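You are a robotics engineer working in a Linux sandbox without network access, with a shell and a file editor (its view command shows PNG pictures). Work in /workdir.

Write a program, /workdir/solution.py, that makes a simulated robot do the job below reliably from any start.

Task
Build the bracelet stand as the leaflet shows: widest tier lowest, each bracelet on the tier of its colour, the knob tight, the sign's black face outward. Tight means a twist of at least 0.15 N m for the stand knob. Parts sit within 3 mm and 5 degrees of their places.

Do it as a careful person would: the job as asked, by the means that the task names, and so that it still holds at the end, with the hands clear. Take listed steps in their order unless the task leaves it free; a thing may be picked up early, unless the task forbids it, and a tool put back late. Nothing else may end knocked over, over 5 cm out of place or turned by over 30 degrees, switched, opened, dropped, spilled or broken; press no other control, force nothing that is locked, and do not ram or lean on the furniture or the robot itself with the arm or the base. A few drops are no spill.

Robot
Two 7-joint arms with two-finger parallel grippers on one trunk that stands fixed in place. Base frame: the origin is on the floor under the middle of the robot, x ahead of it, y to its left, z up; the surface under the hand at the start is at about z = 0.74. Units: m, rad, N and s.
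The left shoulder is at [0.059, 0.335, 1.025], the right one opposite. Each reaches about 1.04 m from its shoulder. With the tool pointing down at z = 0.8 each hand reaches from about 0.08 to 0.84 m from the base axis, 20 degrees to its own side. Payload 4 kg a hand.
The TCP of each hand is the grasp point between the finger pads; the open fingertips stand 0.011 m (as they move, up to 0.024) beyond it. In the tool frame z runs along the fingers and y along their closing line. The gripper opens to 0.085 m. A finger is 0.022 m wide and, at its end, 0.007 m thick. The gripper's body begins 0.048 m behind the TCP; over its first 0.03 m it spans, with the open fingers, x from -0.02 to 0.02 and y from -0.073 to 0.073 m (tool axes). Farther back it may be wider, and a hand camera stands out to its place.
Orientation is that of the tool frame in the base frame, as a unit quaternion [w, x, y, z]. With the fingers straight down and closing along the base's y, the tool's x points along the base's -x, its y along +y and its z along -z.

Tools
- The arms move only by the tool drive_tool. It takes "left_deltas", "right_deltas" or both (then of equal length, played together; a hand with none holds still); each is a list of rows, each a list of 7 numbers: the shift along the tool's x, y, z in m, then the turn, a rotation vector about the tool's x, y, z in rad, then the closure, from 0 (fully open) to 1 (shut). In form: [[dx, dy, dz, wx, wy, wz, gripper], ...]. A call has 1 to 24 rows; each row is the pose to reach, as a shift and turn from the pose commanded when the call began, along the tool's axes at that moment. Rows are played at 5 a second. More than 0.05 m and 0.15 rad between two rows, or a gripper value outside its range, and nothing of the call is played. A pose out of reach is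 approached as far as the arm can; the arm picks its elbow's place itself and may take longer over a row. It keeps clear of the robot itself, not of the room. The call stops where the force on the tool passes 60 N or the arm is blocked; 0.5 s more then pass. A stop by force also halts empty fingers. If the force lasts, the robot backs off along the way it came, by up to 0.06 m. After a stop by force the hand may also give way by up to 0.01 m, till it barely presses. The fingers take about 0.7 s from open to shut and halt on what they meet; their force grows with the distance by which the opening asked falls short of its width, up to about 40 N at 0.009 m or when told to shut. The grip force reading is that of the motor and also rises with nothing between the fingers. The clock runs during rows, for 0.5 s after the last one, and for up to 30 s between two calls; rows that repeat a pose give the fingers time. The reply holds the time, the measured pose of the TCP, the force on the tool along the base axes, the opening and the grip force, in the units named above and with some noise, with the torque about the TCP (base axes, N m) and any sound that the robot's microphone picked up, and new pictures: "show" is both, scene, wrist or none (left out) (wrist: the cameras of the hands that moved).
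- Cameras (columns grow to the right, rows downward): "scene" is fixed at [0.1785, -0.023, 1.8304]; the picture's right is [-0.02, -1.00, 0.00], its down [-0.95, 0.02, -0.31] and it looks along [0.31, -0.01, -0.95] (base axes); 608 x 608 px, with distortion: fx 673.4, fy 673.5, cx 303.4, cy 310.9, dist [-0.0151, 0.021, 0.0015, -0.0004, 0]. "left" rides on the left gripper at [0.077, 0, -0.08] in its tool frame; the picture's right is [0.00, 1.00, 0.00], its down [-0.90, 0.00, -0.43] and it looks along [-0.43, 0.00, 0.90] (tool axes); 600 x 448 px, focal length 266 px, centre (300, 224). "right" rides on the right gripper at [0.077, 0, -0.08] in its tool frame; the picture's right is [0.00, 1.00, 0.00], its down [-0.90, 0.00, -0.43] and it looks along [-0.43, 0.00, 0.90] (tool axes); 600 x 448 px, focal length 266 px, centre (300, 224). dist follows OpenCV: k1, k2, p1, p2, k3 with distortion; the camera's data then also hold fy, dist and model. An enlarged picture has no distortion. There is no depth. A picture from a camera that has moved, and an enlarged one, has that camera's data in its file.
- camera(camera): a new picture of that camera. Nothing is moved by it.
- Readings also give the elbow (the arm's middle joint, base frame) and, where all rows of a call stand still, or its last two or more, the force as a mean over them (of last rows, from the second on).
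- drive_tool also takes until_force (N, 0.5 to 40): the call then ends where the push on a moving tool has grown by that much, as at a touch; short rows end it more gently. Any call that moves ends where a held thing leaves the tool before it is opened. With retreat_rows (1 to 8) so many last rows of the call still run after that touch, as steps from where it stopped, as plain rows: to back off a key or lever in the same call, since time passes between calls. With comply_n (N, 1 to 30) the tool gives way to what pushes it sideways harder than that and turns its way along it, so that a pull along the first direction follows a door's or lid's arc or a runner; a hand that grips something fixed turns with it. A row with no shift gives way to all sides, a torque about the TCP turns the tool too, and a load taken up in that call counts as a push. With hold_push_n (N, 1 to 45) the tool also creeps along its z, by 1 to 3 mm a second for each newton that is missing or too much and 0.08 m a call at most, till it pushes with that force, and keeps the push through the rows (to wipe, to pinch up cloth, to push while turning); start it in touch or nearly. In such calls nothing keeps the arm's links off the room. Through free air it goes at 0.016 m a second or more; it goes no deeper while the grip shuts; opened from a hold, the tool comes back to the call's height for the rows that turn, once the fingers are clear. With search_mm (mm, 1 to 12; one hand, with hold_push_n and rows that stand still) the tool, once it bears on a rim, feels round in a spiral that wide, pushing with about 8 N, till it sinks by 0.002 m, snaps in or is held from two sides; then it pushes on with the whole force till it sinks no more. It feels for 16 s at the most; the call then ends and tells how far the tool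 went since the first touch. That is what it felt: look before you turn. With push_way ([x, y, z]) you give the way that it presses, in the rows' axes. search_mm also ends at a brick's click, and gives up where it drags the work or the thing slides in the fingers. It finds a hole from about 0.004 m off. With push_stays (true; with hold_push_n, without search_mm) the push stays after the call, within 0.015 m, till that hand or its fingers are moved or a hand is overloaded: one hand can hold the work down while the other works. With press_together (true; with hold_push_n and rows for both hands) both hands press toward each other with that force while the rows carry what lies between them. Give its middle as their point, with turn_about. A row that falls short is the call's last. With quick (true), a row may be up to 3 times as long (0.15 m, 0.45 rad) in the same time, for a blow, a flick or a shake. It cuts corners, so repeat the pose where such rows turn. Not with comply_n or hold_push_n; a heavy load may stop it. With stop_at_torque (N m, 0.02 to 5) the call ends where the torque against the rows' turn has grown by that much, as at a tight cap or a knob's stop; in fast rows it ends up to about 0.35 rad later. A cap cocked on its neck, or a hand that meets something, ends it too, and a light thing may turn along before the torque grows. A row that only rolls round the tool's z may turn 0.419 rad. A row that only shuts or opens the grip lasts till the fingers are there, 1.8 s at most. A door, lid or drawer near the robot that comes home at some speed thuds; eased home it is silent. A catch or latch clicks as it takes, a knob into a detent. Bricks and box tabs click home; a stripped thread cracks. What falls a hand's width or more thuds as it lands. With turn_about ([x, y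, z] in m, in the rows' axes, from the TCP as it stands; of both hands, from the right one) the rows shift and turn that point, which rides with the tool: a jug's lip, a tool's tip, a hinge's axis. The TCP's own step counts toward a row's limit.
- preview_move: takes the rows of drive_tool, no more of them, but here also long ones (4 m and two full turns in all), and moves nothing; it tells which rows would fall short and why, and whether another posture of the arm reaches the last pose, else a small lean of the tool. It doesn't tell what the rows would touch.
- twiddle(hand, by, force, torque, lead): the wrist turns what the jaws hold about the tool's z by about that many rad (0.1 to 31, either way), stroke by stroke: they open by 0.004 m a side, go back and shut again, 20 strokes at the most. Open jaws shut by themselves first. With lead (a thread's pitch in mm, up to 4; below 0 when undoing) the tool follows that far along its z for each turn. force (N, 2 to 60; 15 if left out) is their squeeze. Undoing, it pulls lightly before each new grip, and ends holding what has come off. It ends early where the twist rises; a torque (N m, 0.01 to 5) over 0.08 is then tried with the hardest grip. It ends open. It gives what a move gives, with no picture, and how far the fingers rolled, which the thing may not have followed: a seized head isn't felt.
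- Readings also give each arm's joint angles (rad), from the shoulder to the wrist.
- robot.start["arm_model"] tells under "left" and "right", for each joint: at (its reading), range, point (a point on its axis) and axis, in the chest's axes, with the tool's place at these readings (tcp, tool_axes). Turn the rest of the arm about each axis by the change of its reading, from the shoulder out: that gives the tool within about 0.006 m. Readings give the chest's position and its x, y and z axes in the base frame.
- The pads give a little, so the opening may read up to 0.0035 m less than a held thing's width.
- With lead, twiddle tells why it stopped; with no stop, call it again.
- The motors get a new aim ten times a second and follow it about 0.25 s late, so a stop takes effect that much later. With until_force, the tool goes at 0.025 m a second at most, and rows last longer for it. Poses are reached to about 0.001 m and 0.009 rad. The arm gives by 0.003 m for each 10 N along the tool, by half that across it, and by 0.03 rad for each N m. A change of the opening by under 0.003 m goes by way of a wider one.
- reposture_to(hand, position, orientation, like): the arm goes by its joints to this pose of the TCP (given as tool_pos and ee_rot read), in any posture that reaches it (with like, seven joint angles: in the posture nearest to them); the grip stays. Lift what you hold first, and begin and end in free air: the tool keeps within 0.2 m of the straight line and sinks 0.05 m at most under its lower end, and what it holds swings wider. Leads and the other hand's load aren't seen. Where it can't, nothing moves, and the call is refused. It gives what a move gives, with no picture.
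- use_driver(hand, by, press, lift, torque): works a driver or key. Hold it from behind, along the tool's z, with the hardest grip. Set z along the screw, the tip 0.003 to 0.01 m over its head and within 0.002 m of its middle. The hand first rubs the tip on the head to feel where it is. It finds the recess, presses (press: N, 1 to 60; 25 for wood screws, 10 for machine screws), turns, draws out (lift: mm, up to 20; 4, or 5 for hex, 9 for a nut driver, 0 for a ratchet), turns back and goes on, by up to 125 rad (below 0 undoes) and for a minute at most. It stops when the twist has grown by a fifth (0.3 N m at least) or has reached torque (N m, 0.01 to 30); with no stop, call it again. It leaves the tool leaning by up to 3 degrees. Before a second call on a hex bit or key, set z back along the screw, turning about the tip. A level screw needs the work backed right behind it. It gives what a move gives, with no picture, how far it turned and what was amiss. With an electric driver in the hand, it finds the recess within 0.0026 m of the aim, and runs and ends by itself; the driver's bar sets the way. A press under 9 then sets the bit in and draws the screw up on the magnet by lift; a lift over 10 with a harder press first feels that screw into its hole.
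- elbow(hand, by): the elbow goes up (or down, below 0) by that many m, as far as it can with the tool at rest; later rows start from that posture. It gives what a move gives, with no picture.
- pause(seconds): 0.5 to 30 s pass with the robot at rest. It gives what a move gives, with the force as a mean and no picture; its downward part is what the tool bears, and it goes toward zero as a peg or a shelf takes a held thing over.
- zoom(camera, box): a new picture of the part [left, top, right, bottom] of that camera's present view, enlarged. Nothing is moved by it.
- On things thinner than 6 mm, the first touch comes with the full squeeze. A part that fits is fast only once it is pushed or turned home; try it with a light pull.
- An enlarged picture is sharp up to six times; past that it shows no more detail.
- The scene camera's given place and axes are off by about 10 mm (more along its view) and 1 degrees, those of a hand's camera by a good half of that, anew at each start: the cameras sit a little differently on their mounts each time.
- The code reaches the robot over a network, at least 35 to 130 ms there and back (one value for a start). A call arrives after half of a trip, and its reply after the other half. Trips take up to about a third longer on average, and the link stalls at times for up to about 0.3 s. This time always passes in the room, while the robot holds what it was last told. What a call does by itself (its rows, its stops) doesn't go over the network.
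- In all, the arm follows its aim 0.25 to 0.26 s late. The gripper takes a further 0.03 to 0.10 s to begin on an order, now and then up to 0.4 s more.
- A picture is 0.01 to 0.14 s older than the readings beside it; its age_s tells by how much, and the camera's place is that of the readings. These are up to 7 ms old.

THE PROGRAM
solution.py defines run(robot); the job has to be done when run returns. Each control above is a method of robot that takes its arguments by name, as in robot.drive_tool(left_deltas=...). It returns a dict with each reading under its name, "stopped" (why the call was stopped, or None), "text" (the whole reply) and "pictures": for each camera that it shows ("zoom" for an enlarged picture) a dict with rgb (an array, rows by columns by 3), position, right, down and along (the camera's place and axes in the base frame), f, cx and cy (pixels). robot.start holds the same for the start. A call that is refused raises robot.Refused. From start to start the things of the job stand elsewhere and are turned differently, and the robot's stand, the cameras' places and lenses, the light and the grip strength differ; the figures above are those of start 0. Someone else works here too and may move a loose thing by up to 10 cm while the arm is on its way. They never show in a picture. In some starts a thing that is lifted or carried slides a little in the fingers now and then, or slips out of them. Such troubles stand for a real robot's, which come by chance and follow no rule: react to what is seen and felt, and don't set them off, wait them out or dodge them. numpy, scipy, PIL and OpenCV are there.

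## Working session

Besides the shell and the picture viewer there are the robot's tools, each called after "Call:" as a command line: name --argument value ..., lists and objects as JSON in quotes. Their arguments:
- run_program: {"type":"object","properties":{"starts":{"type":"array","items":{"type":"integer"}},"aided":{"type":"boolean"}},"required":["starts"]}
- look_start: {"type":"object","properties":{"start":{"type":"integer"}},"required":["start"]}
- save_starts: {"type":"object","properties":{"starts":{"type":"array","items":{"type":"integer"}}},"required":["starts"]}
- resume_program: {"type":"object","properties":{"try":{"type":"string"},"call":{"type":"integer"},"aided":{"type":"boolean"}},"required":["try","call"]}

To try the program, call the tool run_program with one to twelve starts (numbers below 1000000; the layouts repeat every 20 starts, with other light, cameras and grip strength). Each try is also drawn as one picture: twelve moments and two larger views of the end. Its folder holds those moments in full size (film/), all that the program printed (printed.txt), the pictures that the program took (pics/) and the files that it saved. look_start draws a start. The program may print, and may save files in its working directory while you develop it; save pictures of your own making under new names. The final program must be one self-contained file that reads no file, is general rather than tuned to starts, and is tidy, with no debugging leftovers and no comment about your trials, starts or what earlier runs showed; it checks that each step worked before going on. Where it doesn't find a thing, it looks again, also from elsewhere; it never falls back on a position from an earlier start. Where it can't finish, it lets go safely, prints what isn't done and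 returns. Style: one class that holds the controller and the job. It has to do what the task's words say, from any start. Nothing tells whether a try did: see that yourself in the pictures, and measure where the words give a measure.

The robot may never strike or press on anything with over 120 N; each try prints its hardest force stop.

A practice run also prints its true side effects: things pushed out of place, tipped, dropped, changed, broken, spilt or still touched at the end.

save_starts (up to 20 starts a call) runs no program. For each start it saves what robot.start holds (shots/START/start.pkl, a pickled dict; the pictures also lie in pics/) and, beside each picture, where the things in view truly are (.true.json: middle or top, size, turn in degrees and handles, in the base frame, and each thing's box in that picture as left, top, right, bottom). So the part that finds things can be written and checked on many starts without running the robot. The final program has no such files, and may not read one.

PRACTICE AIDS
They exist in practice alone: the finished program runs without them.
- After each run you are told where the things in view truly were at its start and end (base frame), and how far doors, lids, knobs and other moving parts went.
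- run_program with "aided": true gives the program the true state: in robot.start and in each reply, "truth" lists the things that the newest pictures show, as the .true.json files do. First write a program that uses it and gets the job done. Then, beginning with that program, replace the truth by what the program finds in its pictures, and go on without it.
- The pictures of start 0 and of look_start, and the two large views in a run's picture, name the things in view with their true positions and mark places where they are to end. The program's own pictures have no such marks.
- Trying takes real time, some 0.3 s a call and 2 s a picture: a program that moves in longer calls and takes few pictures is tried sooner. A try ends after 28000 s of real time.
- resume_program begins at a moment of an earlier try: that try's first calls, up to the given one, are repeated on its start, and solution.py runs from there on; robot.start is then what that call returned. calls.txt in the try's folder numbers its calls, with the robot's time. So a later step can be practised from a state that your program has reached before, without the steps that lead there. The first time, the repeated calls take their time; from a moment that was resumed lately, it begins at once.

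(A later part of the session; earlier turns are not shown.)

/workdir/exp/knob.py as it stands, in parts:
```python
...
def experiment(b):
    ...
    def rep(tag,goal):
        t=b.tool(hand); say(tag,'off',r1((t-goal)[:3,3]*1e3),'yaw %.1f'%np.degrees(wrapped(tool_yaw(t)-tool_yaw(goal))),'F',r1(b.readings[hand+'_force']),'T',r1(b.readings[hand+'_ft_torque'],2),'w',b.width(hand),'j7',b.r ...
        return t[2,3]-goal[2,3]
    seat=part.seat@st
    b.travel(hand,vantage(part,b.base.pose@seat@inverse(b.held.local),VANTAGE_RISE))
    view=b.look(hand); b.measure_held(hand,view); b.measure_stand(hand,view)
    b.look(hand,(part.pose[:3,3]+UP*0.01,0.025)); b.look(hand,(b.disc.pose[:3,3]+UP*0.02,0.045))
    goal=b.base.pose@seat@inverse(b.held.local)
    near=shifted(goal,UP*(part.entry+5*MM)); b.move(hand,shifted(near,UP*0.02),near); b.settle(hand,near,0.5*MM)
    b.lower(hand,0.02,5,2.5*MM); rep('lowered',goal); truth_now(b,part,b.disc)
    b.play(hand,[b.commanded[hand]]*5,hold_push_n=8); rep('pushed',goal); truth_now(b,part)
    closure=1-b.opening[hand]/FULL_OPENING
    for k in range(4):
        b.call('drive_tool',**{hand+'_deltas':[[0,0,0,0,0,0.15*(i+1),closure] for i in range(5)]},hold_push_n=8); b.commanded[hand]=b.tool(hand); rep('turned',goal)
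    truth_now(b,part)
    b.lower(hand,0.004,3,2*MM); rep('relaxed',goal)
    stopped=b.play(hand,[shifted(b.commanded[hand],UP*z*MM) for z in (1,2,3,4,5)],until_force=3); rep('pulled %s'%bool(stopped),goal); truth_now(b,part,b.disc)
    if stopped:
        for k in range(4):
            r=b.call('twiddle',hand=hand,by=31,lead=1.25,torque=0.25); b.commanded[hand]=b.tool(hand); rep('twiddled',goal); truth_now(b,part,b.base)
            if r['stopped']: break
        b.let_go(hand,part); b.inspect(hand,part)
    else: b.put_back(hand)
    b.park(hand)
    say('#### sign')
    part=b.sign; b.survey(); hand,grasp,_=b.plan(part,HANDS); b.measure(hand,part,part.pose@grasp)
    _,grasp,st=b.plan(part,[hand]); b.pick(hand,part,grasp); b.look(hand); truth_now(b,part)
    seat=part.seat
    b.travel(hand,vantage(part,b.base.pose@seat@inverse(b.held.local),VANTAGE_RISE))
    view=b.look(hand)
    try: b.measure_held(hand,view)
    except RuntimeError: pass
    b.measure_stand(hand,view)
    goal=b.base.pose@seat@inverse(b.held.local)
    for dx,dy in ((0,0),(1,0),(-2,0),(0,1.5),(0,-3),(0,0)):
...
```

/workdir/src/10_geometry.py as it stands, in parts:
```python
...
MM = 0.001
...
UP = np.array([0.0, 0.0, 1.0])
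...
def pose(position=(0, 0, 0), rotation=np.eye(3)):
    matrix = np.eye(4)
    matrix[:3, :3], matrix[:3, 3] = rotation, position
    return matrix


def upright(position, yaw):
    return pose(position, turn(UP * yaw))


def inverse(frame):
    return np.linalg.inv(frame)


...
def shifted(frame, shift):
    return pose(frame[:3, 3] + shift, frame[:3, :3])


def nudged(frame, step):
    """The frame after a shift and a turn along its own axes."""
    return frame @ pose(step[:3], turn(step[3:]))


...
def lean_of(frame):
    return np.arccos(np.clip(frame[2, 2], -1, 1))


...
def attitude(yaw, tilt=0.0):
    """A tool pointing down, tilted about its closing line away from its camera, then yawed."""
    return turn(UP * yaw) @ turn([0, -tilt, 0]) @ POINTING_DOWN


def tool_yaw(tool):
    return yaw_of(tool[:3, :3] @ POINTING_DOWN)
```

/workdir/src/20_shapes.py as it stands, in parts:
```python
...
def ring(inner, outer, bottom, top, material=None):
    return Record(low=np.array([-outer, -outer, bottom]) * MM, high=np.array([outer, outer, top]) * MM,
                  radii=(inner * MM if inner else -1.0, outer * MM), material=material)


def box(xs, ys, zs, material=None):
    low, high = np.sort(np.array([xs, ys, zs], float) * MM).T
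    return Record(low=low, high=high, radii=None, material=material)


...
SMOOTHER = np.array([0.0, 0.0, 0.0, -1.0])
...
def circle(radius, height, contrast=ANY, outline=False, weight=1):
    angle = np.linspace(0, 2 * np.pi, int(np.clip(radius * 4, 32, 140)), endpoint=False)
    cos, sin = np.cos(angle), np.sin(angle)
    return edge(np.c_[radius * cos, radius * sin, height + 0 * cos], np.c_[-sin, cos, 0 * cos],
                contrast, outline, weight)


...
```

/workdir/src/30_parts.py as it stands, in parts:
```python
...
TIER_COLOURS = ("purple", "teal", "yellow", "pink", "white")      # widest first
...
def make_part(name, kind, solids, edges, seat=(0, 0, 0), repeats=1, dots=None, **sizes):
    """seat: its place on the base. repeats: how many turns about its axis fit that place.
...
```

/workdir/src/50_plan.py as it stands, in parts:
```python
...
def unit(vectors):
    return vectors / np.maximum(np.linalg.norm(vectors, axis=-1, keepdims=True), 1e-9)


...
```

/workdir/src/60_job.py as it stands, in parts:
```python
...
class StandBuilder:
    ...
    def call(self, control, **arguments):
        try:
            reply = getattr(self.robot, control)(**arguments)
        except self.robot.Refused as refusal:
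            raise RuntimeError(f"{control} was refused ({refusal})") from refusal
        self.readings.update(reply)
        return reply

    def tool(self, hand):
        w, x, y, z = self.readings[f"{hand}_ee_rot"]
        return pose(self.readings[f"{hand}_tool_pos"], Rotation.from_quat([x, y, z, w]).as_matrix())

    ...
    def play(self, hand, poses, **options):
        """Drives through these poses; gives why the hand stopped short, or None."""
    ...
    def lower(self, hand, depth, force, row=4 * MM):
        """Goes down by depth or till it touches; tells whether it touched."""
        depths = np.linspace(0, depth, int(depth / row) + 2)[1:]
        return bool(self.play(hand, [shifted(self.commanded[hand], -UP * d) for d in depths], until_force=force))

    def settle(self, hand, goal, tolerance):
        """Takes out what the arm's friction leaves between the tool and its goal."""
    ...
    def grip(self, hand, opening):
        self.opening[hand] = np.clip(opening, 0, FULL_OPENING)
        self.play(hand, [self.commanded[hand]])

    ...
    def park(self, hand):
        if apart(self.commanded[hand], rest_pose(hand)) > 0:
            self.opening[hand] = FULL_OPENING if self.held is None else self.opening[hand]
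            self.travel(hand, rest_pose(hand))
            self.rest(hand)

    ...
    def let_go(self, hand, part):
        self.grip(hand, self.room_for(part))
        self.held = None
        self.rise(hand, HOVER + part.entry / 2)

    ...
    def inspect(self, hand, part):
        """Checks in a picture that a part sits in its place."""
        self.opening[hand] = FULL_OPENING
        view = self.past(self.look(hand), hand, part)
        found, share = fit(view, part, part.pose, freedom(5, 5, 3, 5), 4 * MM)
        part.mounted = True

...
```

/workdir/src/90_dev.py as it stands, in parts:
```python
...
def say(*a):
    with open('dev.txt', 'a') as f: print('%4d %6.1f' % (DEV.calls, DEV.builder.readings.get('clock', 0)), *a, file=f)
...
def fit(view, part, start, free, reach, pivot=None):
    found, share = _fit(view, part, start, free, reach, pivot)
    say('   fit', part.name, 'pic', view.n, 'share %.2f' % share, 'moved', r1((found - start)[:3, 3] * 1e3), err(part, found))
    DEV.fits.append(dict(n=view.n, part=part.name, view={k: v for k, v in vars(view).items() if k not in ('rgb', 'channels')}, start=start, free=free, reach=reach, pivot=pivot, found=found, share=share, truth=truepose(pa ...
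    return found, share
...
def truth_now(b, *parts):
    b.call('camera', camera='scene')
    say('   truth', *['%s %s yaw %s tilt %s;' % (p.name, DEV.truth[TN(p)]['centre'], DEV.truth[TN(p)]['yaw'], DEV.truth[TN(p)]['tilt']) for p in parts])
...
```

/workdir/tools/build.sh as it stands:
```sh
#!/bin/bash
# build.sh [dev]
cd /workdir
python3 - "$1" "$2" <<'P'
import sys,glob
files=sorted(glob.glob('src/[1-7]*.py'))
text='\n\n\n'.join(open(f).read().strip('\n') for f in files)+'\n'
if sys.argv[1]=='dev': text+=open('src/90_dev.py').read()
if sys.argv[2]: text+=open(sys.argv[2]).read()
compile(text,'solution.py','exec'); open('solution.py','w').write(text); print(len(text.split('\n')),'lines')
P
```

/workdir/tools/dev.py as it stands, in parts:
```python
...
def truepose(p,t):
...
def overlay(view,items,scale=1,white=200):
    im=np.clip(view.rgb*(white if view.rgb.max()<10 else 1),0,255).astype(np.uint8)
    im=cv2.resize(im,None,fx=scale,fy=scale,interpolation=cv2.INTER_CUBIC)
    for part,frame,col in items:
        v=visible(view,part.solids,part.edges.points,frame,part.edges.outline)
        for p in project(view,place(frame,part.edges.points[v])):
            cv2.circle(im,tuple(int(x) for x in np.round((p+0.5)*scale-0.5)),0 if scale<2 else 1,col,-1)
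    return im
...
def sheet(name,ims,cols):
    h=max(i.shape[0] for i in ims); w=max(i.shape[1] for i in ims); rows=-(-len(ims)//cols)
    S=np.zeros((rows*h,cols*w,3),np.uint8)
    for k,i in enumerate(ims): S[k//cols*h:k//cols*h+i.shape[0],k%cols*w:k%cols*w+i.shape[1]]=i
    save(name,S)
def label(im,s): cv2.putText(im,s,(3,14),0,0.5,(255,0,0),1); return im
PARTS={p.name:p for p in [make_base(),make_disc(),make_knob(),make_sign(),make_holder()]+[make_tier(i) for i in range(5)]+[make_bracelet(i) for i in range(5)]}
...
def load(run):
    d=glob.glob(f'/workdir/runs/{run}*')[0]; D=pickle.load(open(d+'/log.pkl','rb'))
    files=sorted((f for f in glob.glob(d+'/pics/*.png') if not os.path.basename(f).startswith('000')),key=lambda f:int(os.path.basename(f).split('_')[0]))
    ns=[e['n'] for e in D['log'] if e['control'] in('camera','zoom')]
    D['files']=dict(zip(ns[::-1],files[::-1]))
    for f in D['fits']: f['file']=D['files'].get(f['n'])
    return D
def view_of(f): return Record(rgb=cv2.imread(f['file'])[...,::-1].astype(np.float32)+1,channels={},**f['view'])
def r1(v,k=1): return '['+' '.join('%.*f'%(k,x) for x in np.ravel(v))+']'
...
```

Call:
resume_program --try "008_start0" --call 552 --aided true

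```text
start 0: the program ran to its end; ended at 993 s after 39 calls; force stops 0; side effects: sample knob is still touched; picture: runs/010_start0/film.png
truly, at the start (base frame, m): stand base middle [0.456, -0.063, 0.757], turned -90.0 degrees; purple tier middle [0.427, 0.258, 0.761], turned -149.0 degrees; purple sample bracelet middle [0.59, -0.344, 0.749], turned 104.0 degrees; teal tier middle [0.523, -0.196, 0.761], turned -87.0 degrees; teal sample bracelet middle [0.409, 0.106, 0.749], turned -145.0 degrees; yellow tier middle [0.548, 0.1, 0.761], turned -74.0 degrees; yellow sample bracelet middle [0.399, -0.197, 0.749], turned 77.0 degrees; pink tier middle [0.392, -0.352, 0.761], turned -80.0 degrees; pink sample bracelet middle [0.677, 0.139, 0.749], turned -132.0 degrees; white tier middle [0.75, 0.271, 0.771], turned 135.0 degrees; white sample bracelet middle [0.808, -0.344, 0.749], turned 17.0 degrees; top disc middle [0.654, -0.228, 0.749], turned 97.0 degrees; size sign middle [0.658, 0.025, 0.77], turned -90.0 degrees; stand knob middle [0.606, -0.078, 0.75], turned 65.0 degrees; red buckle socket middle [0.621, -0.523, 0.746], turned -175.0 degrees
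truly, at the end (base frame, m): stand base middle [0.456, -0.063, 0.757], turned -90.0 degrees; purple tier middle [0.475, -0.063, 0.785], turned -180.0 degrees; purple sample bracelet middle [0.475, -0.063, 0.782], turned 3.0 degrees; teal tier middle [0.475, -0.063, 0.818], turned -90.0 degrees; teal sample bracelet middle [0.474, -0.062, 0.815], turned -1.0 degrees; yellow tier middle [0.475, -0.063, 0.851], turned -91.0 degrees; pink tier middle [0.475, -0.063, 0.884], turned -91.0 degrees; pink sample bracelet middle [0.475, -0.065, 0.881], turned -5.0 degrees; white tier middle [0.612, -0.078, 0.771], turned -114.0 degrees; white sample bracelet middle [0.615, -0.08, 0.758], turned 156.0 degrees; top disc middle [0.612, -0.078, 0.782], turned -77.0 degrees; size sign middle [0.658, 0.025, 0.77], turned -90.0 degrees; stand knob middle [0.612, -0.078, 0.809], turned 66.0 degrees; bracelet stand leaflet middle [0.879, -0.035, 0.873], turned -82.0 degrees
Traceback (most recent call last):
  File "solution.py", line 1354, in run
    try: experiment(b)
         ~~~~~~~~~~^^^
  File "solution.py", line 1387, in experiment
    else: b.put_back(hand)
          ~~~~~~~~~~^^^^^^
  File "solution.py", line 1216, in put_back
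    self.travel(hand, shifted(goal, UP * 0.03))
    ~~~~~~~~~~~^^^^^^^^^^^^^^^^^^^^^^^^^^^^^^^^
  File "solution.py", line 1302, in outer
    try: r = inner(self, *a, **k)
             ~~~~~^^^^^^^^^^^^^^^
  File "solution.py", line 928, in travel
    self.move(hand, *route(hand, self.commanded[hand], goal, body, heights))
    ~~~~~~~~~^^^^^^^^^^^^^^^^^^^^^^^^^^^^^^^^^^^^^^^^^^^^^^^^^^^^^^^^^^^^^^^
  File "solution.py", line 1302, in outer
    try: r = inner(self, *a, **k)
             ~~~~~^^^^^^^^^^^^^^^
  File "solution.py", line 894, in move
    raise RuntimeError(f"the {hand} hand fell short ({stopped})")
RuntimeError: the right hand fell short (None)
```

```bash
cd /workdir; cat runs/010_start0/dev.txt | cut -c1-260 | awk '{$1=$1};1'; cat runs/010_start0/printed.txt | tail -5
```

```text
554 933.4 survey off: [] clutter 2252
554 933.4 plan knob: right yaw -160 lean 0 seat 15
560 949.4 fit knob pic 560 share 0.80 moved [-0.1 0.5 -0.0] err[-0.1 0.5 -1.0] yaw-5.0 tilt 0/0
560 949.4 measure knob err[-0.1 0.5 -1.0] yaw-5.0 tilt 0/0
560 949.4 plan knob: right yaw -140 lean 0 seat 15
563 955.4 fit knob pic 563 share 0.69 moved [-0.1 -0.3 -0.0] err[-0.1 0.2 -1.0] yaw-5.0 tilt 0/0
565 957.6 settle left [0.6 0.5 0.3] 0.17 deg
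566 959.3 lower False right [608.3 -78.3 769.5] w47.1 F[-0.1 0.4 -0.6]
567 960.5 grip right [608.3 -77.9 769.6] w27.6 F[-0.5 -0.4 0.9] gf 40
571 966.3 fit knob pic 571 share 0.97 moved [-0.6 -0.7 -0.7] err[-0.8 -1.0 -1.3] yaw-5.6 tilt 1/1
571 966.3 measure_held local [-2.5 -0.1 31.3] lean 0.9
571 966.3 fit base pic 571 share 0.80 moved [0.1 -1.5 0.1] err[0.2 -0.8 -0.7] yaw+0.0 tilt 0/0
571 966.3 fit top disc pic 571 share 0.86 moved [1.4 0.8 -0.1] err[-0.5 0.0 -0.8] yaw+7.0 tilt 0/0
577 972.0 settle left [-0.3 0.2 -0.9] 0.53 deg
578 973.7 lower True right [479.2 -61.8 987.2] w27.6 F[-0.4 -0.8 0.8]
578 973.7 lowered off [1.0 -1.3 9.8] yaw -0.3 F [-0.4 -0.8 0.8] T [-0.01 0.03 0.04] w 0.0276 j7 0.113
579 973.7 truth knob [0.478, -0.063, 0.968] yaw 80.0 tilt 2; top disc [0.477, -0.063, 0.938] yaw 128.0 tilt 0;
580 975.3 pushed off [0.9 -1.2 9.6] yaw -0.4 F [0.1 0.2 8.6] T [0.00 0.03 -0.02] w 0.0276 j7 0.117
581 975.3 truth knob [0.478, -0.063, 0.968] yaw 80.0 tilt 2;
582 977.2 turned off [1.1 -1.4 9.7] yaw -43.2 F [-0.3 -0.3 7.3] T [-0.01 0.02 0.02] w 0.0276 j7 -0.539
583 978.9 turned off [-0.3 -1.6 6.4] yaw -86.3 F [-0.8 -1.2 3.0] T [-0.06 0.04 -0.01] w 0.0276 j7 -1.215
584 980.5 turned off [-0.3 -1.9 6.2] yaw -129.1 F [-2.2 -1.1 6.7] T [-0.04 0.29 0.04] w 0.0276 j7 -1.881
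585 982.4 turned off [-0.7 -0.4 5.9] yaw -172.2 F [-2.3 -1.1 6.6] T [0.06 0.24 0.03] w 0.0276 j7 -2.557
586 982.4 truth knob [0.478, -0.06, 0.965] yaw -91.0 tilt 1;
587 983.5 lower True right [478.0 -61.3 983.5] w27.6 F[-0.1 -0.6 1.4]
587 983.5 relaxed off [-0.2 -0.8 6.1] yaw -172.1 F [-0.1 -0.6 1.4] T [0.05 0.13 0.01] w 0.0276 j7 -2.553
588 985.1 pulled False off [0.9 -2.3 11.2] yaw -172.1 F [-1.2 -0.4 -1.3] T [0.05 0.06 0.03] w 0.0276 j7 -2.559
589 985.1 truth knob [0.479, -0.062, 0.97] yaw -91.0 tilt 1; top disc [0.479, -0.063, 0.943] yaw 126.0 tilt 1;
591 992.6 !! move the right hand fell short (None)
591 992.6 end cpu 14 real 153
    try: r = inner(self, *a, **k)
             ~~~~~^^^^^^^^^^^^^^^
  File "solution.py", line 894, in move
    raise RuntimeError(f"the {hand} hand fell short ({stopped})")
RuntimeError: the right hand fell short (None)
```

```bash
cd /workdir
python3 - <<'E'
s=open('exp/knob.py').read()
a=s.index("    closure=1-"); z=s.index("    b.park(hand)\n    say('####")
s=s[:a]+'''    for k in range(4):
        start=b.commanded[hand]@b.held.local
        b.play(hand,[start@upright((0,0,0),-0.11*(i+1))@inverse(b.held.local) for i in range(7)],hold_push_n=8); rep('turned',goal)
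    truth_now(b,part)
    b.lower(hand,0.004,3,2*MM); rep('relaxed',goal)
    axis=(b.tool(hand)@b.held.local)[:3,3]; b.grip(hand,0.04); truth_now(b,part,b.disc)
    centred=pose(np.r_[b.base.pose[:2,3],b.tool(hand)[2,3]],attitude(tool_yaw(b.tool(hand))))
    b.settle(hand,centred,0.6*MM)
    for k in range(4):
        r=b.call('twiddle',hand=hand,by=31,lead=1.25,torque=0.25); b.commanded[hand]=b.tool(hand); rep('twiddled',goal); truth_now(b,part,b.base,b.tiers[4],b.disc)
        if r['stopped']: break
    b.grip(hand,0.01); rep('gripped',goal)
    b.play(hand,[nudged(b.commanded[hand],np.array([0,0,0,0,0,0.03*(i+1)])) for i in range(18)],hold_push_n=15,stop_at_torque=0.25); rep('torqued',goal); truth_now(b,part,b.base,b.tiers[4])
    b.let_go(hand,part); b.inspect(hand,part)
'''+s[z:]
open('exp/knob.py','w').write(s)
E
tools/build.sh dev exp/knob.py
```

```text
1411 lines
```

Call:
resume_program --try "008_start0" --call 552 --aided true

```text
start 0: the program ran to its end; ended at 1317 s after 127 calls; force stops 0; side effects: none; picture: runs/011_start0/film.png
truly, at the start (base frame, m): stand base middle [0.456, -0.063, 0.757], turned -90.0 degrees; purple tier middle [0.427, 0.258, 0.761], turned -149.0 degrees; purple sample bracelet middle [0.59, -0.344, 0.749], turned 104.0 degrees; teal tier middle [0.523, -0.196, 0.761], turned -87.0 degrees; teal sample bracelet middle [0.409, 0.106, 0.749], turned -145.0 degrees; yellow tier middle [0.548, 0.1, 0.761], turned -74.0 degrees; yellow sample bracelet middle [0.399, -0.197, 0.749], turned 77.0 degrees; pink tier middle [0.392, -0.352, 0.761], turned -80.0 degrees; pink sample bracelet middle [0.677, 0.139, 0.749], turned -132.0 degrees; white tier middle [0.75, 0.271, 0.771], turned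 135.0 degrees; white sample bracelet middle [0.808, -0.344, 0.749], turned 17.0 degrees; top disc middle [0.654, -0.228, 0.749], turned 97.0 degrees; size sign middle [0.658, 0.025, 0.77], turned -90.0 degrees; stand knob middle [0.606, -0.078, 0.75], turned 65.0 degrees; red buckle socket middle [0.621, -0.523, 0.746], turned -175.0 degrees
truly, at the end (base frame, m): stand base middle [0.456, -0.063, 0.757], turned -90.0 degrees; purple tier middle [0.475, -0.063, 0.785], turned 178.0 degrees; teal tier middle [0.475, -0.063, 0.818], turned -94.0 degrees; teal sample bracelet middle [0.474, -0.062, 0.815], turned -5.0 degrees; yellow tier middle [0.475, -0.063, 0.851], turned -96.0 degrees; yellow sample bracelet middle [0.484, -0.062, 0.848], turned 2.0 degrees; pink tier middle [0.475, -0.063, 0.884], turned -99.0 degrees; pink sample bracelet middle [0.475, -0.065, 0.881], turned -13.0 degrees; white tier middle [0.475, -0.063, 0.927], turned 79.0 degrees; white sample bracelet middle [0.472, -0.063, 0.914], turned -11.0 degrees; top disc middle [0.475, -0.064, 0.938], turned 117.0 degrees; size sign middle [0.392, -0.062, 0.784], turned -90.0 degrees; stand knob middle [0.475, -0.063, 0.957], turned -121.0 degrees
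```

```bash
cd /workdir; tail -n +10 runs/011_start0/dev.txt | cut -c1-300 | awk '{$1=$1};1'; cat runs/011_start0/printed.txt | tail -5
```

```text
570 965.5 fit knob pic 570 share 0.94 moved [-1.0 -0.7 -0.8] err[-0.6 -0.6 -1.8] yaw-5.6 tilt 1/0
570 965.5 measure_held local [-1.8 -0.0 30.1] lean 1.1
570 965.5 fit base pic 570 share 0.79 moved [-0.1 -1.5 0.0] err[-0.0 -0.8 -0.7] yaw+0.1 tilt 0/0
570 965.5 fit top disc pic 570 share 0.81 moved [1.5 0.7 -0.1] err[-0.5 -0.1 -0.8] yaw+7.1 tilt 0/0
578 973.2 settle left [0.3 0.1 1.3] 0.10 deg
579 975.1 lower True right [479.2 -61.7 986.4] w27.9 F[-0.2 0.7 0.1]
579 975.1 lowered off [0.9 0.1 10.2] yaw -0.0 F [-0.2 0.7 0.1] T [0.00 0.06 0.01] w 0.0279 j7 -0.166
580 975.1 truth knob [0.478, -0.062, 0.968] yaw 81.0 tilt 1; top disc [0.477, -0.063, 0.938] yaw 128.0 tilt 0;
581 976.8 pushed off [1.3 0.6 10.1] yaw -0.0 F [-0.7 -0.6 7.4] T [-0.01 0.08 0.00] w 0.0279 j7 -0.166
582 976.8 truth knob [0.479, -0.062, 0.968] yaw 81.0 tilt 1;
583 978.9 turned off [1.5 -1.2 10.0] yaw -44.0 F [0.1 -1.0 6.1] T [-0.05 0.02 0.02] w 0.0279 j7 -0.831
584 980.8 turned off [0.6 -2.8 10.0] yaw -87.9 F [0.3 -0.6 6.8] T [0.04 0.03 0.00] w 0.0279 j7 -1.508
585 982.8 turned off [-1.2 -3.7 10.2] yaw -132.2 F [-0.7 -1.2 7.6] T [-0.02 0.05 0.04] w 0.0279 j7 -2.21
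586 984.8 turned off [-2.2 -2.0 10.5] yaw -176.3 F [-1.0 -0.4 6.3] T [0.01 0.02 0.06] w 0.0279 j7 -2.915
587 984.8 truth knob [0.477, -0.063, 0.969] yaw -96.0 tilt 2;
588 986.0 lower True right [474.6 -63.4 985.6] w27.9 F[-0.6 0.5 -1.2]
588 986.0 relaxed off [-3.7 -1.6 9.4] yaw -176.4 F [-0.6 0.5 -1.2] T [0.02 -0.03 -0.03] w 0.0279 j7 -2.918
589 987.5 grip right [474.7 -65.0 986.2] w40.0 F[-0.4 -0.6 0.1] gf 0
590 987.5 truth knob [0.475, -0.063, 0.965] yaw -96.0 tilt 0; top disc [0.475, -0.064, 0.938] yaw 125.0 tilt 0;
591 988.5 settle left [0.4 0.1 -0.8] 0.36 deg
592 1049.6 twiddle says: fingers rolled: 13.09 | strokes: 5
592 1049.6 twiddled off [-3.8 -0.7 7.7] yaw 153.9 F [-1.0 -0.5 0.9] T [0.01 0.00 0.01] w 0.0419 j7 -3.058
593 1049.6 truth knob [0.475, -0.063, 0.962] yaw -124.0 tilt 0; base [0.456, -0.063, 0.757] yaw -90.0 tilt 0; white tier [0.475, -0.063, 0.927] yaw 81.0 tilt 0; top disc [0.475, -0.063, 0.938] yaw 119.0 tilt 0;
594 1109.3 twiddle says: fingers rolled: 12.566 | strokes: 5
594 1109.3 twiddled off [-4.4 -0.5 6.0] yaw 154.2 F [-0.1 -0.6 0.6] T [-0.03 -0.04 0.01] w 0.0419 j7 -3.056
595 1109.3 truth knob [0.475, -0.063, 0.96] yaw -122.0 tilt 0; base [0.456, -0.063, 0.757] yaw -90.0 tilt 0; white tier [0.475, -0.063, 0.927] yaw 80.0 tilt 0; top disc [0.475, -0.064, 0.938] yaw 118.0 tilt 0;
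596 1176.8 twiddle says: fingers rolled: 11.973 | strokes: 6 | stopped: the twist at the wrist rose to the torque asked for
596 1176.8 twiddled off [-4.2 -1.5 4.7] yaw -172.2 F [0.8 -0.3 -0.4] T [0.01 0.00 -0.01] w 0.0424 j7 -2.571
597 1176.8 truth knob [0.475, -0.063, 0.957] yaw -121.0 tilt 0; base [0.456, -0.063, 0.757] yaw -90.0 tilt 0; white tier [0.475, -0.063, 0.927] yaw 79.0 tilt 0; top disc [0.475, -0.064, 0.938] yaw 116.0 tilt 0;
598 1178.0 grip right [474.2 -63.3 981.0] w28.0 F[0.5 0.6 0.4] gf 40
598 1178.0 gripped off [-4.1 -1.5 4.8] yaw -172.1 F [0.5 0.6 0.4] T [0.02 -0.02 0.01] w 0.028 j7 -2.571
599 1182.1 drive_tool says: stopped in row 8 (right hand): the torque grew by the amount asked; the commanded pose is now the measured one
599 1182.1 torqued off [-3.3 -1.3 3.2] yaw 176.0 F [-0.3 0.3 2.0] T [-0.02 -0.02 0.13] w 0.0277 j7 -2.749
600 1182.1 truth knob [0.476, -0.063, 0.957] yaw -125.0 tilt 0; base [0.456, -0.063, 0.757] yaw -90.0 tilt 0; white tier [0.475, -0.063, 0.927] yaw 76.0 tilt 0;
601 1183.2 grip right [475.1 -63.1 979.3] w47.5 F[-0.3 -0.2 0.8] gf 0
604 1185.2 fit knob pic 604 share 0.00 moved [0.0 0.0 0.0] err[-64.6 -43.6 80.2] yaw+1.4 tilt 1/0
604 1185.2 inspect == knob TRUE off seat [-0.0 0.0 -0.0] yaw -1 tilt 0; base [475 -63]
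607 1206.8 #### sign
609 1207.8 survey off: [('knob', 111)] clutter 2257
609 1207.8 plan sign: left yaw 90 lean 50 seat 0
615 1224.6 fit sign pic 615 share 0.79 moved [-0.6 -0.9 0.1] err[1.4 0.1 -0.9] yaw+0.0 tilt 0/0
615 1224.6 measure sign err[1.4 0.1 -0.9] yaw+0.0 tilt 0/0
615 1224.6 plan sign: left yaw 90 lean 50 seat 0
619 1232.2 fit sign pic 619 share 0.59 moved [-0.8 -0.1 0.0] err[0.6 0.0 -0.9] yaw+0.0 tilt 0/0
621 1234.6 settle left [-0.1 0.7 0.2] 0.14 deg
622 1236.4 lower False left [659.8 60.0 790.0] w14.8 F[0.5 -0.8 0.5]
623 1237.5 grip left [658.7 60.0 789.7] w4.5 F[-1.1 0.1 0.5] gf 37
627 1239.4 truth sign [0.658, 0.026, 0.799] yaw -90.0 tilt 0;
631 1247.3 fit sign pic 631 share 0.54 moved [0.4 -0.7 -0.2] err[0.5 -0.5 -1.4] yaw-0.0 tilt 0/0
631 1247.3 measure_held local [-12.9 -0.4 57.3] lean 0.1
631 1247.3 fit base pic 631 share 0.66 moved [-1.9 0.2 0.0] err[-0.4 0.2 -0.8] yaw+0.6 tilt 0/0
631 1247.3 fit top disc pic 631 share 0.87 moved [1.0 -0.7 0.1] err[0.6 0.5 -0.7] yaw+4.6 tilt 0/0
631 1247.3 ---- trial 0 0
635 1252.4 settle left [-0.1 0.4 0.5] 0.12 deg
638 1256.3 lower True left [391.8 -28.7 797.8] w4.5 F[-0.1 0.3 0.6]
638 1256.3 lowered off [-0.2 0.1 -0.3] yaw 0.2 F [-0.1 0.3 0.6] T [-0.01 -0.03 -0.05] w 0.0045 j7 1.063
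639 1256.3 truth sign [0.392, -0.064, 0.778] yaw -89.0 tilt 0; base [0.456, -0.063, 0.757] yaw -90.0 tilt 0;
639 1256.3 ---- trial 1 0
641 1258.4 settle left [-0.0 -0.5 -1.5] 0.18 deg
642 1259.9 lower True left [392.8 -30.2 809.3] w4.3 F[0.6 -0.4 0.4]
642 1259.9 lowered off [0.8 -1.4 11.2] yaw -0.4 F [0.6 -0.4 0.4] T [-0.12 -0.01 0.00] w 0.0043 j7 1.045
643 1265.3 drive_tool says: the left tool went since the first touch: [-0.0006, 0.0051, -0.0115] | stopped in row 3 (left hand): it sank and bears again, or is held from two sides; the commanded pose is now the measured one
643 1265.3 searched off [0.3 3.9 -0.6] yaw 0.0 F [0.4 -0.3 1.4] T [-0.01 -0.03 0.00] w 0.0043 j7 1.122
644 1265.3 truth sign [0.392, -0.063, 0.784] yaw -89.0 tilt 11; base [0.456, -0.063, 0.757] yaw -90.0 tilt 0;
644 1265.3 ---- trial -2 0
647 1268.5 settle left [0.3 0.2 -0.0] 0.41 deg
648 1270.2 lower True left [390.5 -28.8 810.1] w4.3 F[0.1 -0.8 0.7]
648 1270.2 lowered off [-1.5 0.0 12.0] yaw -0.4 F [0.1 -0.8 0.7] T [0.00 0.01 -0.04] w 0.0043 j7 1.026
649 1275.9 drive_tool says: the left tool went since the first touch: [0.0026, 0.0012, -0.0121] | stopped in row 3 (left hand): it sank and bears again, or is held from two sides; the commanded pose is now the measured one
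649 1275.9 searched off [1.1 1.4 -0.2] yaw -0.4 F [-0.3 1.0 0.9] T [-0.01 0.01 -0.04] w 0.0043 j7 1.035
650 1275.9 truth sign [0.393, -0.063, 0.779] yaw -90.0 tilt 2; base [0.456, -0.063, 0.757] yaw -90.0 tilt 0;
650 1275.9 ---- trial 0 1.5
655 1280.8 settle left [0.1 -0.4 -0.2] 0.18 deg
656 1283.2 lower True left [392.6 -27.6 797.9] w4.3 F[-1.1 0.1 0.7]
656 1283.2 lowered off [0.6 1.2 -0.2] yaw -0.2 F [-1.1 0.1 0.7] T [0.00 0.04 -0.05] w 0.0043 j7 1.026
657 1283.2 truth sign [0.393, -0.063, 0.779] yaw -90.0 tilt 2; base [0.456, -0.063, 0.757] yaw -90.0 tilt 0;
657 1283.2 ---- trial 0 -3
660 1286.2 settle left [-0.3 -0.2 0.1] 0.36 deg
661 1287.9 lower True left [391.9 -32.8 807.6] w4.3 F[0.9 0.3 2.2]
661 1287.9 lowered off [-0.1 -4.0 9.5] yaw 0.3 F [0.9 0.3 2.2] T [-0.05 0.00 0.04] w 0.0043 j7 1.0
662 1293.1 drive_tool says: the left tool went since the first touch: [0.0, 0.0042, -0.0095] | stopped in row 3 (left hand): it sank and bears again, or is held from two sides; the commanded pose is now the measured one
662 1293.1 searched off [-0.3 0.5 -0.5] yaw 0.2 F [-0.6 0.1 1.1] T [-0.03 -0.02 0.03] w 0.0043 j7 1.068
663 1293.1 truth sign [0.392, -0.066, 0.784] yaw -89.0 tilt 11; base [0.456, -0.063, 0.757] yaw -90.0 tilt 0;
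663 1293.1 ---- trial 0 0
667 1297.2 settle left [0.1 -0.3 0.4] 0.22 deg
670 1300.4 lower True left [391.6 -27.5 804.6] w4.3 F[0.1 0.6 1.5]
670 1300.4 lowered off [-0.4 1.3 6.5] yaw -0.2 F [0.1 0.6 1.5] T [-0.03 0.00 -0.03] w 0.0043 j7 0.995
671 1304.4 drive_tool says: the left tool went since the first touch: [0.0005, 0.0024, -0.0057] | stopped in row 3 (left hand): it sank and bears again, or is held from two sides; the commanded pose is now the measured one
671 1304.4 searched off [-0.0 4.2 -0.2] yaw -0.5 F [0.0 -0.1 1.3] T [0.02 -0.04 0.01] w 0.0043 j7 1.045
672 1304.4 truth sign [0.392, -0.062, 0.784] yaw -90.0 tilt 11; base [0.456, -0.063, 0.757] yaw -90.0 tilt 0;
673 1305.4 grip left [392.1 -24.6 797.9] w15.0 F[-0.1 -0.3 0.5] gf 0
676 1307.5 fit sign pic 676 share 0.10 moved [-1.4 0.3 0.1] err[-1.9 -2.3 82.7] yaw-0.0 tilt 1/10
676 1307.5 inspect == sign TRUE off seat [0.0 1.0 0.0] yaw 0 tilt 10; base [475 -63]
679 1316.7 end cpu 27 real 855
```

```bash
cd /workdir
python3 - <<'E'
exec(open('/workdir/tools/dev.py').read())
D=load('011'); print(list(D['files'])[::-1]); 
ims=[]
for n in (570,572,574,613,615,619,626,631,637,676):
    if n in D['files']:
        fs=[f for f in D['fits'] if f['n']==n]
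        if fs: im=overlay(view_of(fs[0]),[(PARTS[f['part']],f['found'],(255,0,0)) for f in fs if f['part']=='sign' and n<670])
        else: im=cv2.imread(D['files'][n])[...,::-1].copy()
        ims.append(label(cv2.resize(im,(500,373),interpolation=cv2.INTER_AREA),str(n)))
sheet('/tmp/a.png',ims[1:],3)
E
```

```text
[554, 558, 560, 563, 570, 572, 574, 580, 582, 587, 590, 593, 595, 597, 600, 604, 609, 613, 615, 619, 626, 627, 631, 637, 639, 644, 650, 657, 663, 669, 672, 676]
```

View /tmp/a.png

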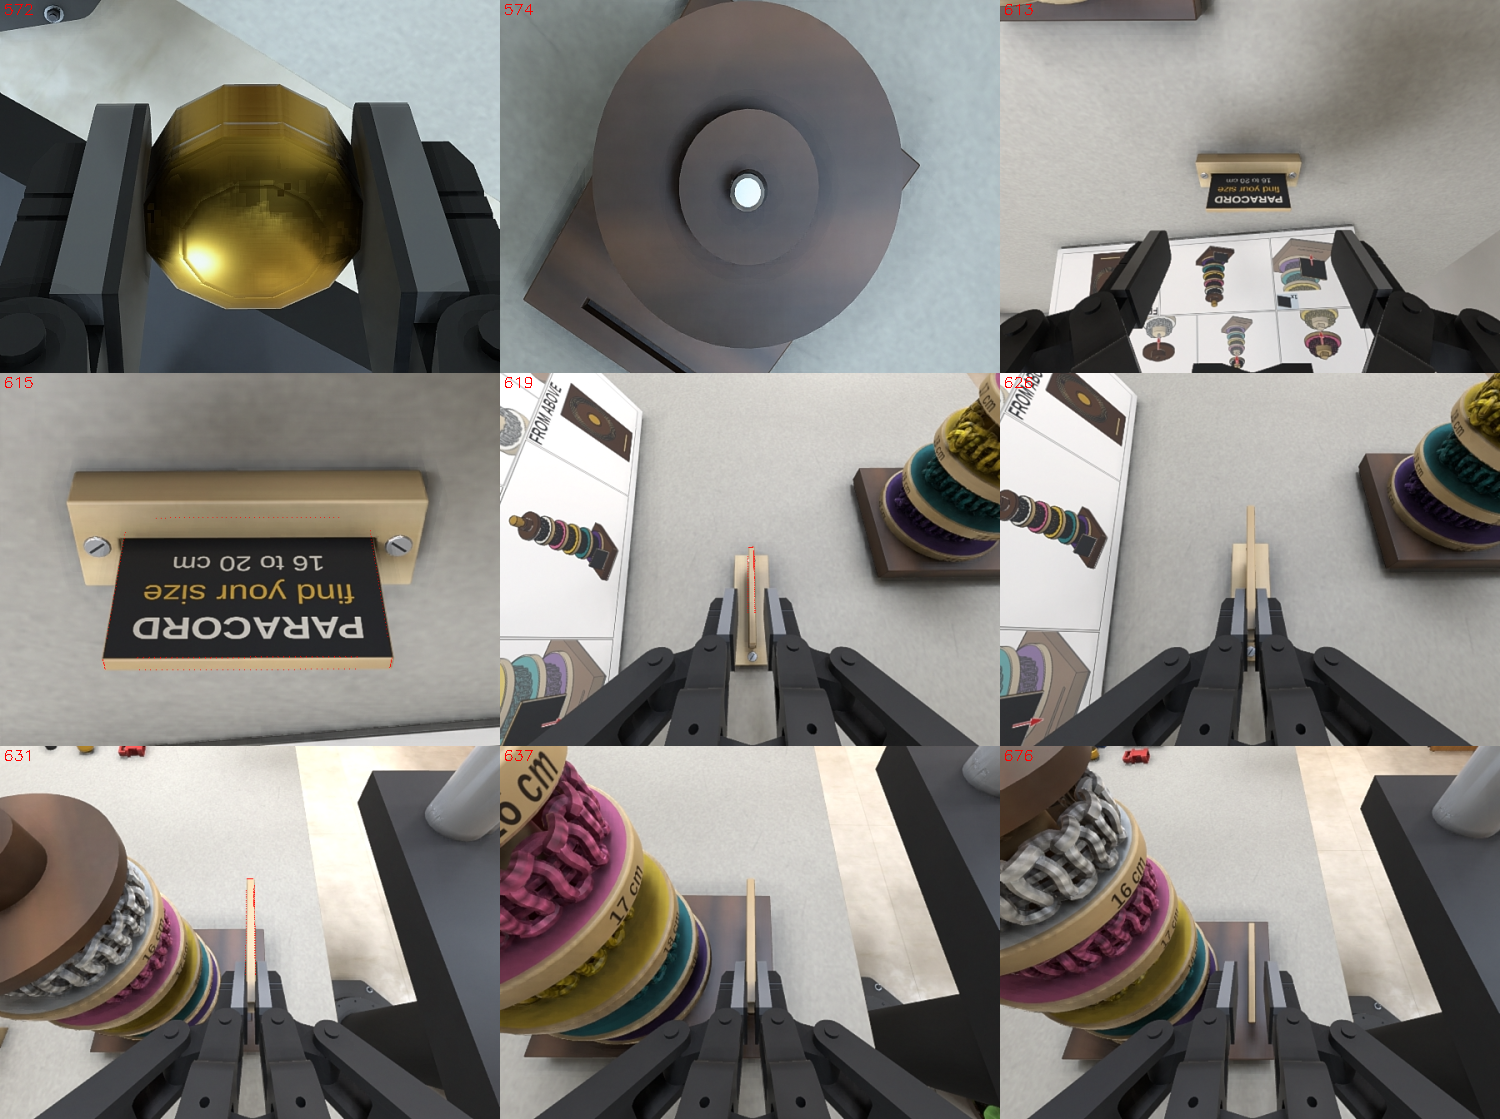

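```bash
cd /workdir && cat > /tmp/br.py <<'E'
exec(open('/workdir/tools/dev.py').read())
D=load('008'); F=[f for f in D['fits'] if 'bracelet' in f['part'] and f['n'] not in(332,341,352)]
for f in F: f['v']=view_of(f); f['T']=truepose(PARTS[f['part']],f['t'])
def make(level,R=36.2,ti=5,to=4.4,zl=2.5,zh=16.5,e=0.8,knot=1):
    colour, middle = TIER_COLOURS[level], R - 1.6 * level
    inner, outer, cord = middle - ti, middle + to, f"{colour} cord"
    solids = [ring(inner, outer, zl-1, zh+1, cord), box((middle, outer + 8), (-6, 6), (4, 15), cord)]
    edges = [circle(radius, height, contrast, outline=True) for height in (zl, zh) for radius, contrast in ((outer, SMOOTHER), (inner, -SMOOTHER))]
    return make_part(f"{colour} bracelet", "bracelet", solids, edges, dots=1)
def ev(show=False,**k):
    P={f'{c} bracelet':make(i,**k) for i,c in enumerate(TIER_COLOURS)}; E=[]
    for f in F:
        T=f['T']; st=shifted(T,np.array([0.8,-0.7,-0.5])*MM)
        found,sh=fit(f['v'],P[f['part']],st,f['free'],f['reach'],f['pivot'])
        d=(found-T)[:3,3]*1e3+[0,0,0.6]; c=unit((f['v'].camera-T)[:3,3]*[1,1,0]); E.append([d@c,d@np.cross(UP,c),d[2],np.degrees(lean_of(found)),sh])
        if show: print(f['n'],f['part'],'hand' if f['pivot'] is not None else '',r1(E[-1],2))
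    E=np.array(E); h=np.array([f['pivot'] is not None for f in F])
    print(k,'hand',r1(E[h].mean(0),2),r1(E[h].std(0)[:3],2),'other',r1(E[~h].mean(0),2),r1(E[~h].std(0)[:3],2),flush=True)
ev(True)
for k in (dict(R=34.8,ti=4.6,to=4.6),dict(zl=4,zh=15),dict(zl=4,zh=17),dict(zl=2.5,zh=18),dict(zl=5,zh=16,ti=5.5,to=5),dict(ti=5.5,to=3.6),dict(ti=4.2,to=4.4),dict(zl=6,zh=14,ti=5.5,to=5)): ev(**k)
E
time python3 /tmp/br.py
```

```text
154 purple bracelet  [-0.33 -0.28 0.10 0.00 0.84]
158 purple bracelet  [0.58 -0.06 0.10 0.00 0.83]
167 purple bracelet hand [1.94 -0.51 -0.45 0.94 0.75]
177 purple bracelet  [1.78 -0.56 0.37 2.08 0.79]
246 teal bracelet  [-0.44 0.45 0.09 0.00 0.91]
250 teal bracelet  [0.37 -0.06 0.08 0.00 0.85]
261 teal bracelet hand [0.23 -0.34 -1.15 0.99 0.87]
267 teal bracelet  [1.02 0.44 -0.40 0.49 0.80]
308 yellow bracelet  [-0.18 -0.65 0.11 0.00 0.93]
311 yellow bracelet  [0.50 -0.68 0.11 0.00 0.94]
318 yellow bracelet hand [-0.59 0.50 0.55 1.06 0.78]
370 yellow bracelet  [-1.07 -1.04 0.11 0.00 0.94]
373 yellow bracelet  [0.25 -0.98 0.11 0.00 0.94]
380 yellow bracelet hand [0.15 0.26 -0.22 0.98 0.65]
391 yellow bracelet  [0.90 -0.92 0.96 1.25 0.97]
431 pink bracelet  [0.69 0.57 0.11 0.00 0.89]
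435 pink bracelet  [-0.45 0.46 0.11 0.00 0.92]
443 pink bracelet hand [-0.56 -0.12 0.68 1.29 0.91]
450 pink bracelet  [0.25 0.39 0.42 1.34 0.89]
498 white bracelet  [-0.45 0.27 0.10 0.00 0.83]
501 white bracelet  [0.53 0.32 0.10 0.00 0.96]
509 white bracelet hand [-0.34 -0.17 -0.19 2.28 0.94]
521 white bracelet  [0.89 -0.11 -0.08 0.67 0.94]
{} hand [0.14 -0.06 -0.13 1.26 0.82] [0.86 0.35 0.62] other [0.28 -0.14 0.15 0.34 0.89] [0.68 0.55 0.26]
{'R': 34.8, 'ti': 4.6, 'to': 4.6} hand [1.31 -0.02 1.22 2.13 0.80] [0.98 0.44 0.72] other [0.65 -0.02 0.46 0.37 0.77] [0.97 0.99 0.62]
{'zl': 4, 'zh': 15} hand [0.43 -0.06 -0.13 0.50 0.77] [0.87 0.35 0.54] other [0.26 -0.13 0.27 0.39 0.89] [0.66 0.53 0.37]
{'zl': 4, 'zh': 17} hand [0.55 -0.09 -0.60 0.61 0.80] [0.81 0.34 0.65] other [0.50 -0.13 0.10 0.35 0.89] [0.73 0.54 0.25]
{'zl': 2.5, 'zh': 18} hand [0.13 -0.07 -0.53 1.72 0.81] [0.90 0.36 0.53] other [0.47 -0.16 0.01 0.31 0.88] [0.74 0.58 0.25]
{'zl': 5, 'zh': 16, 'ti': 5.5, 'to': 5} hand [0.11 -0.07 -0.93 0.99 0.81] [0.56 0.33 0.76] other [0.32 -0.13 -0.00 0.39 0.89] [0.61 0.59 0.30]
{'ti': 5.5, 'to': 3.6} hand [0.97 -0.05 0.79 1.52 0.80] [0.91 0.39 0.73] other [0.43 -0.12 0.35 0.31 0.84] [0.81 0.68 0.49]
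{'ti': 4.2, 'to': 4.4} hand [0.22 -0.10 -0.31 0.39 0.77] [0.91 0.37 0.58] other [0.22 -0.16 0.13 0.31 0.86] [0.69 0.46 0.23]
{'zl': 6, 'zh': 14, 'ti': 5.5, 'to': 5} hand [0.17 -0.09 -0.74 0.64 0.78] [0.77 0.33 0.45] other [0.25 -0.15 0.17 0.51 0.90] [0.61 0.61 0.34]
real	1m21.744s
user	1m10.677s
sys	0m0.825s
```

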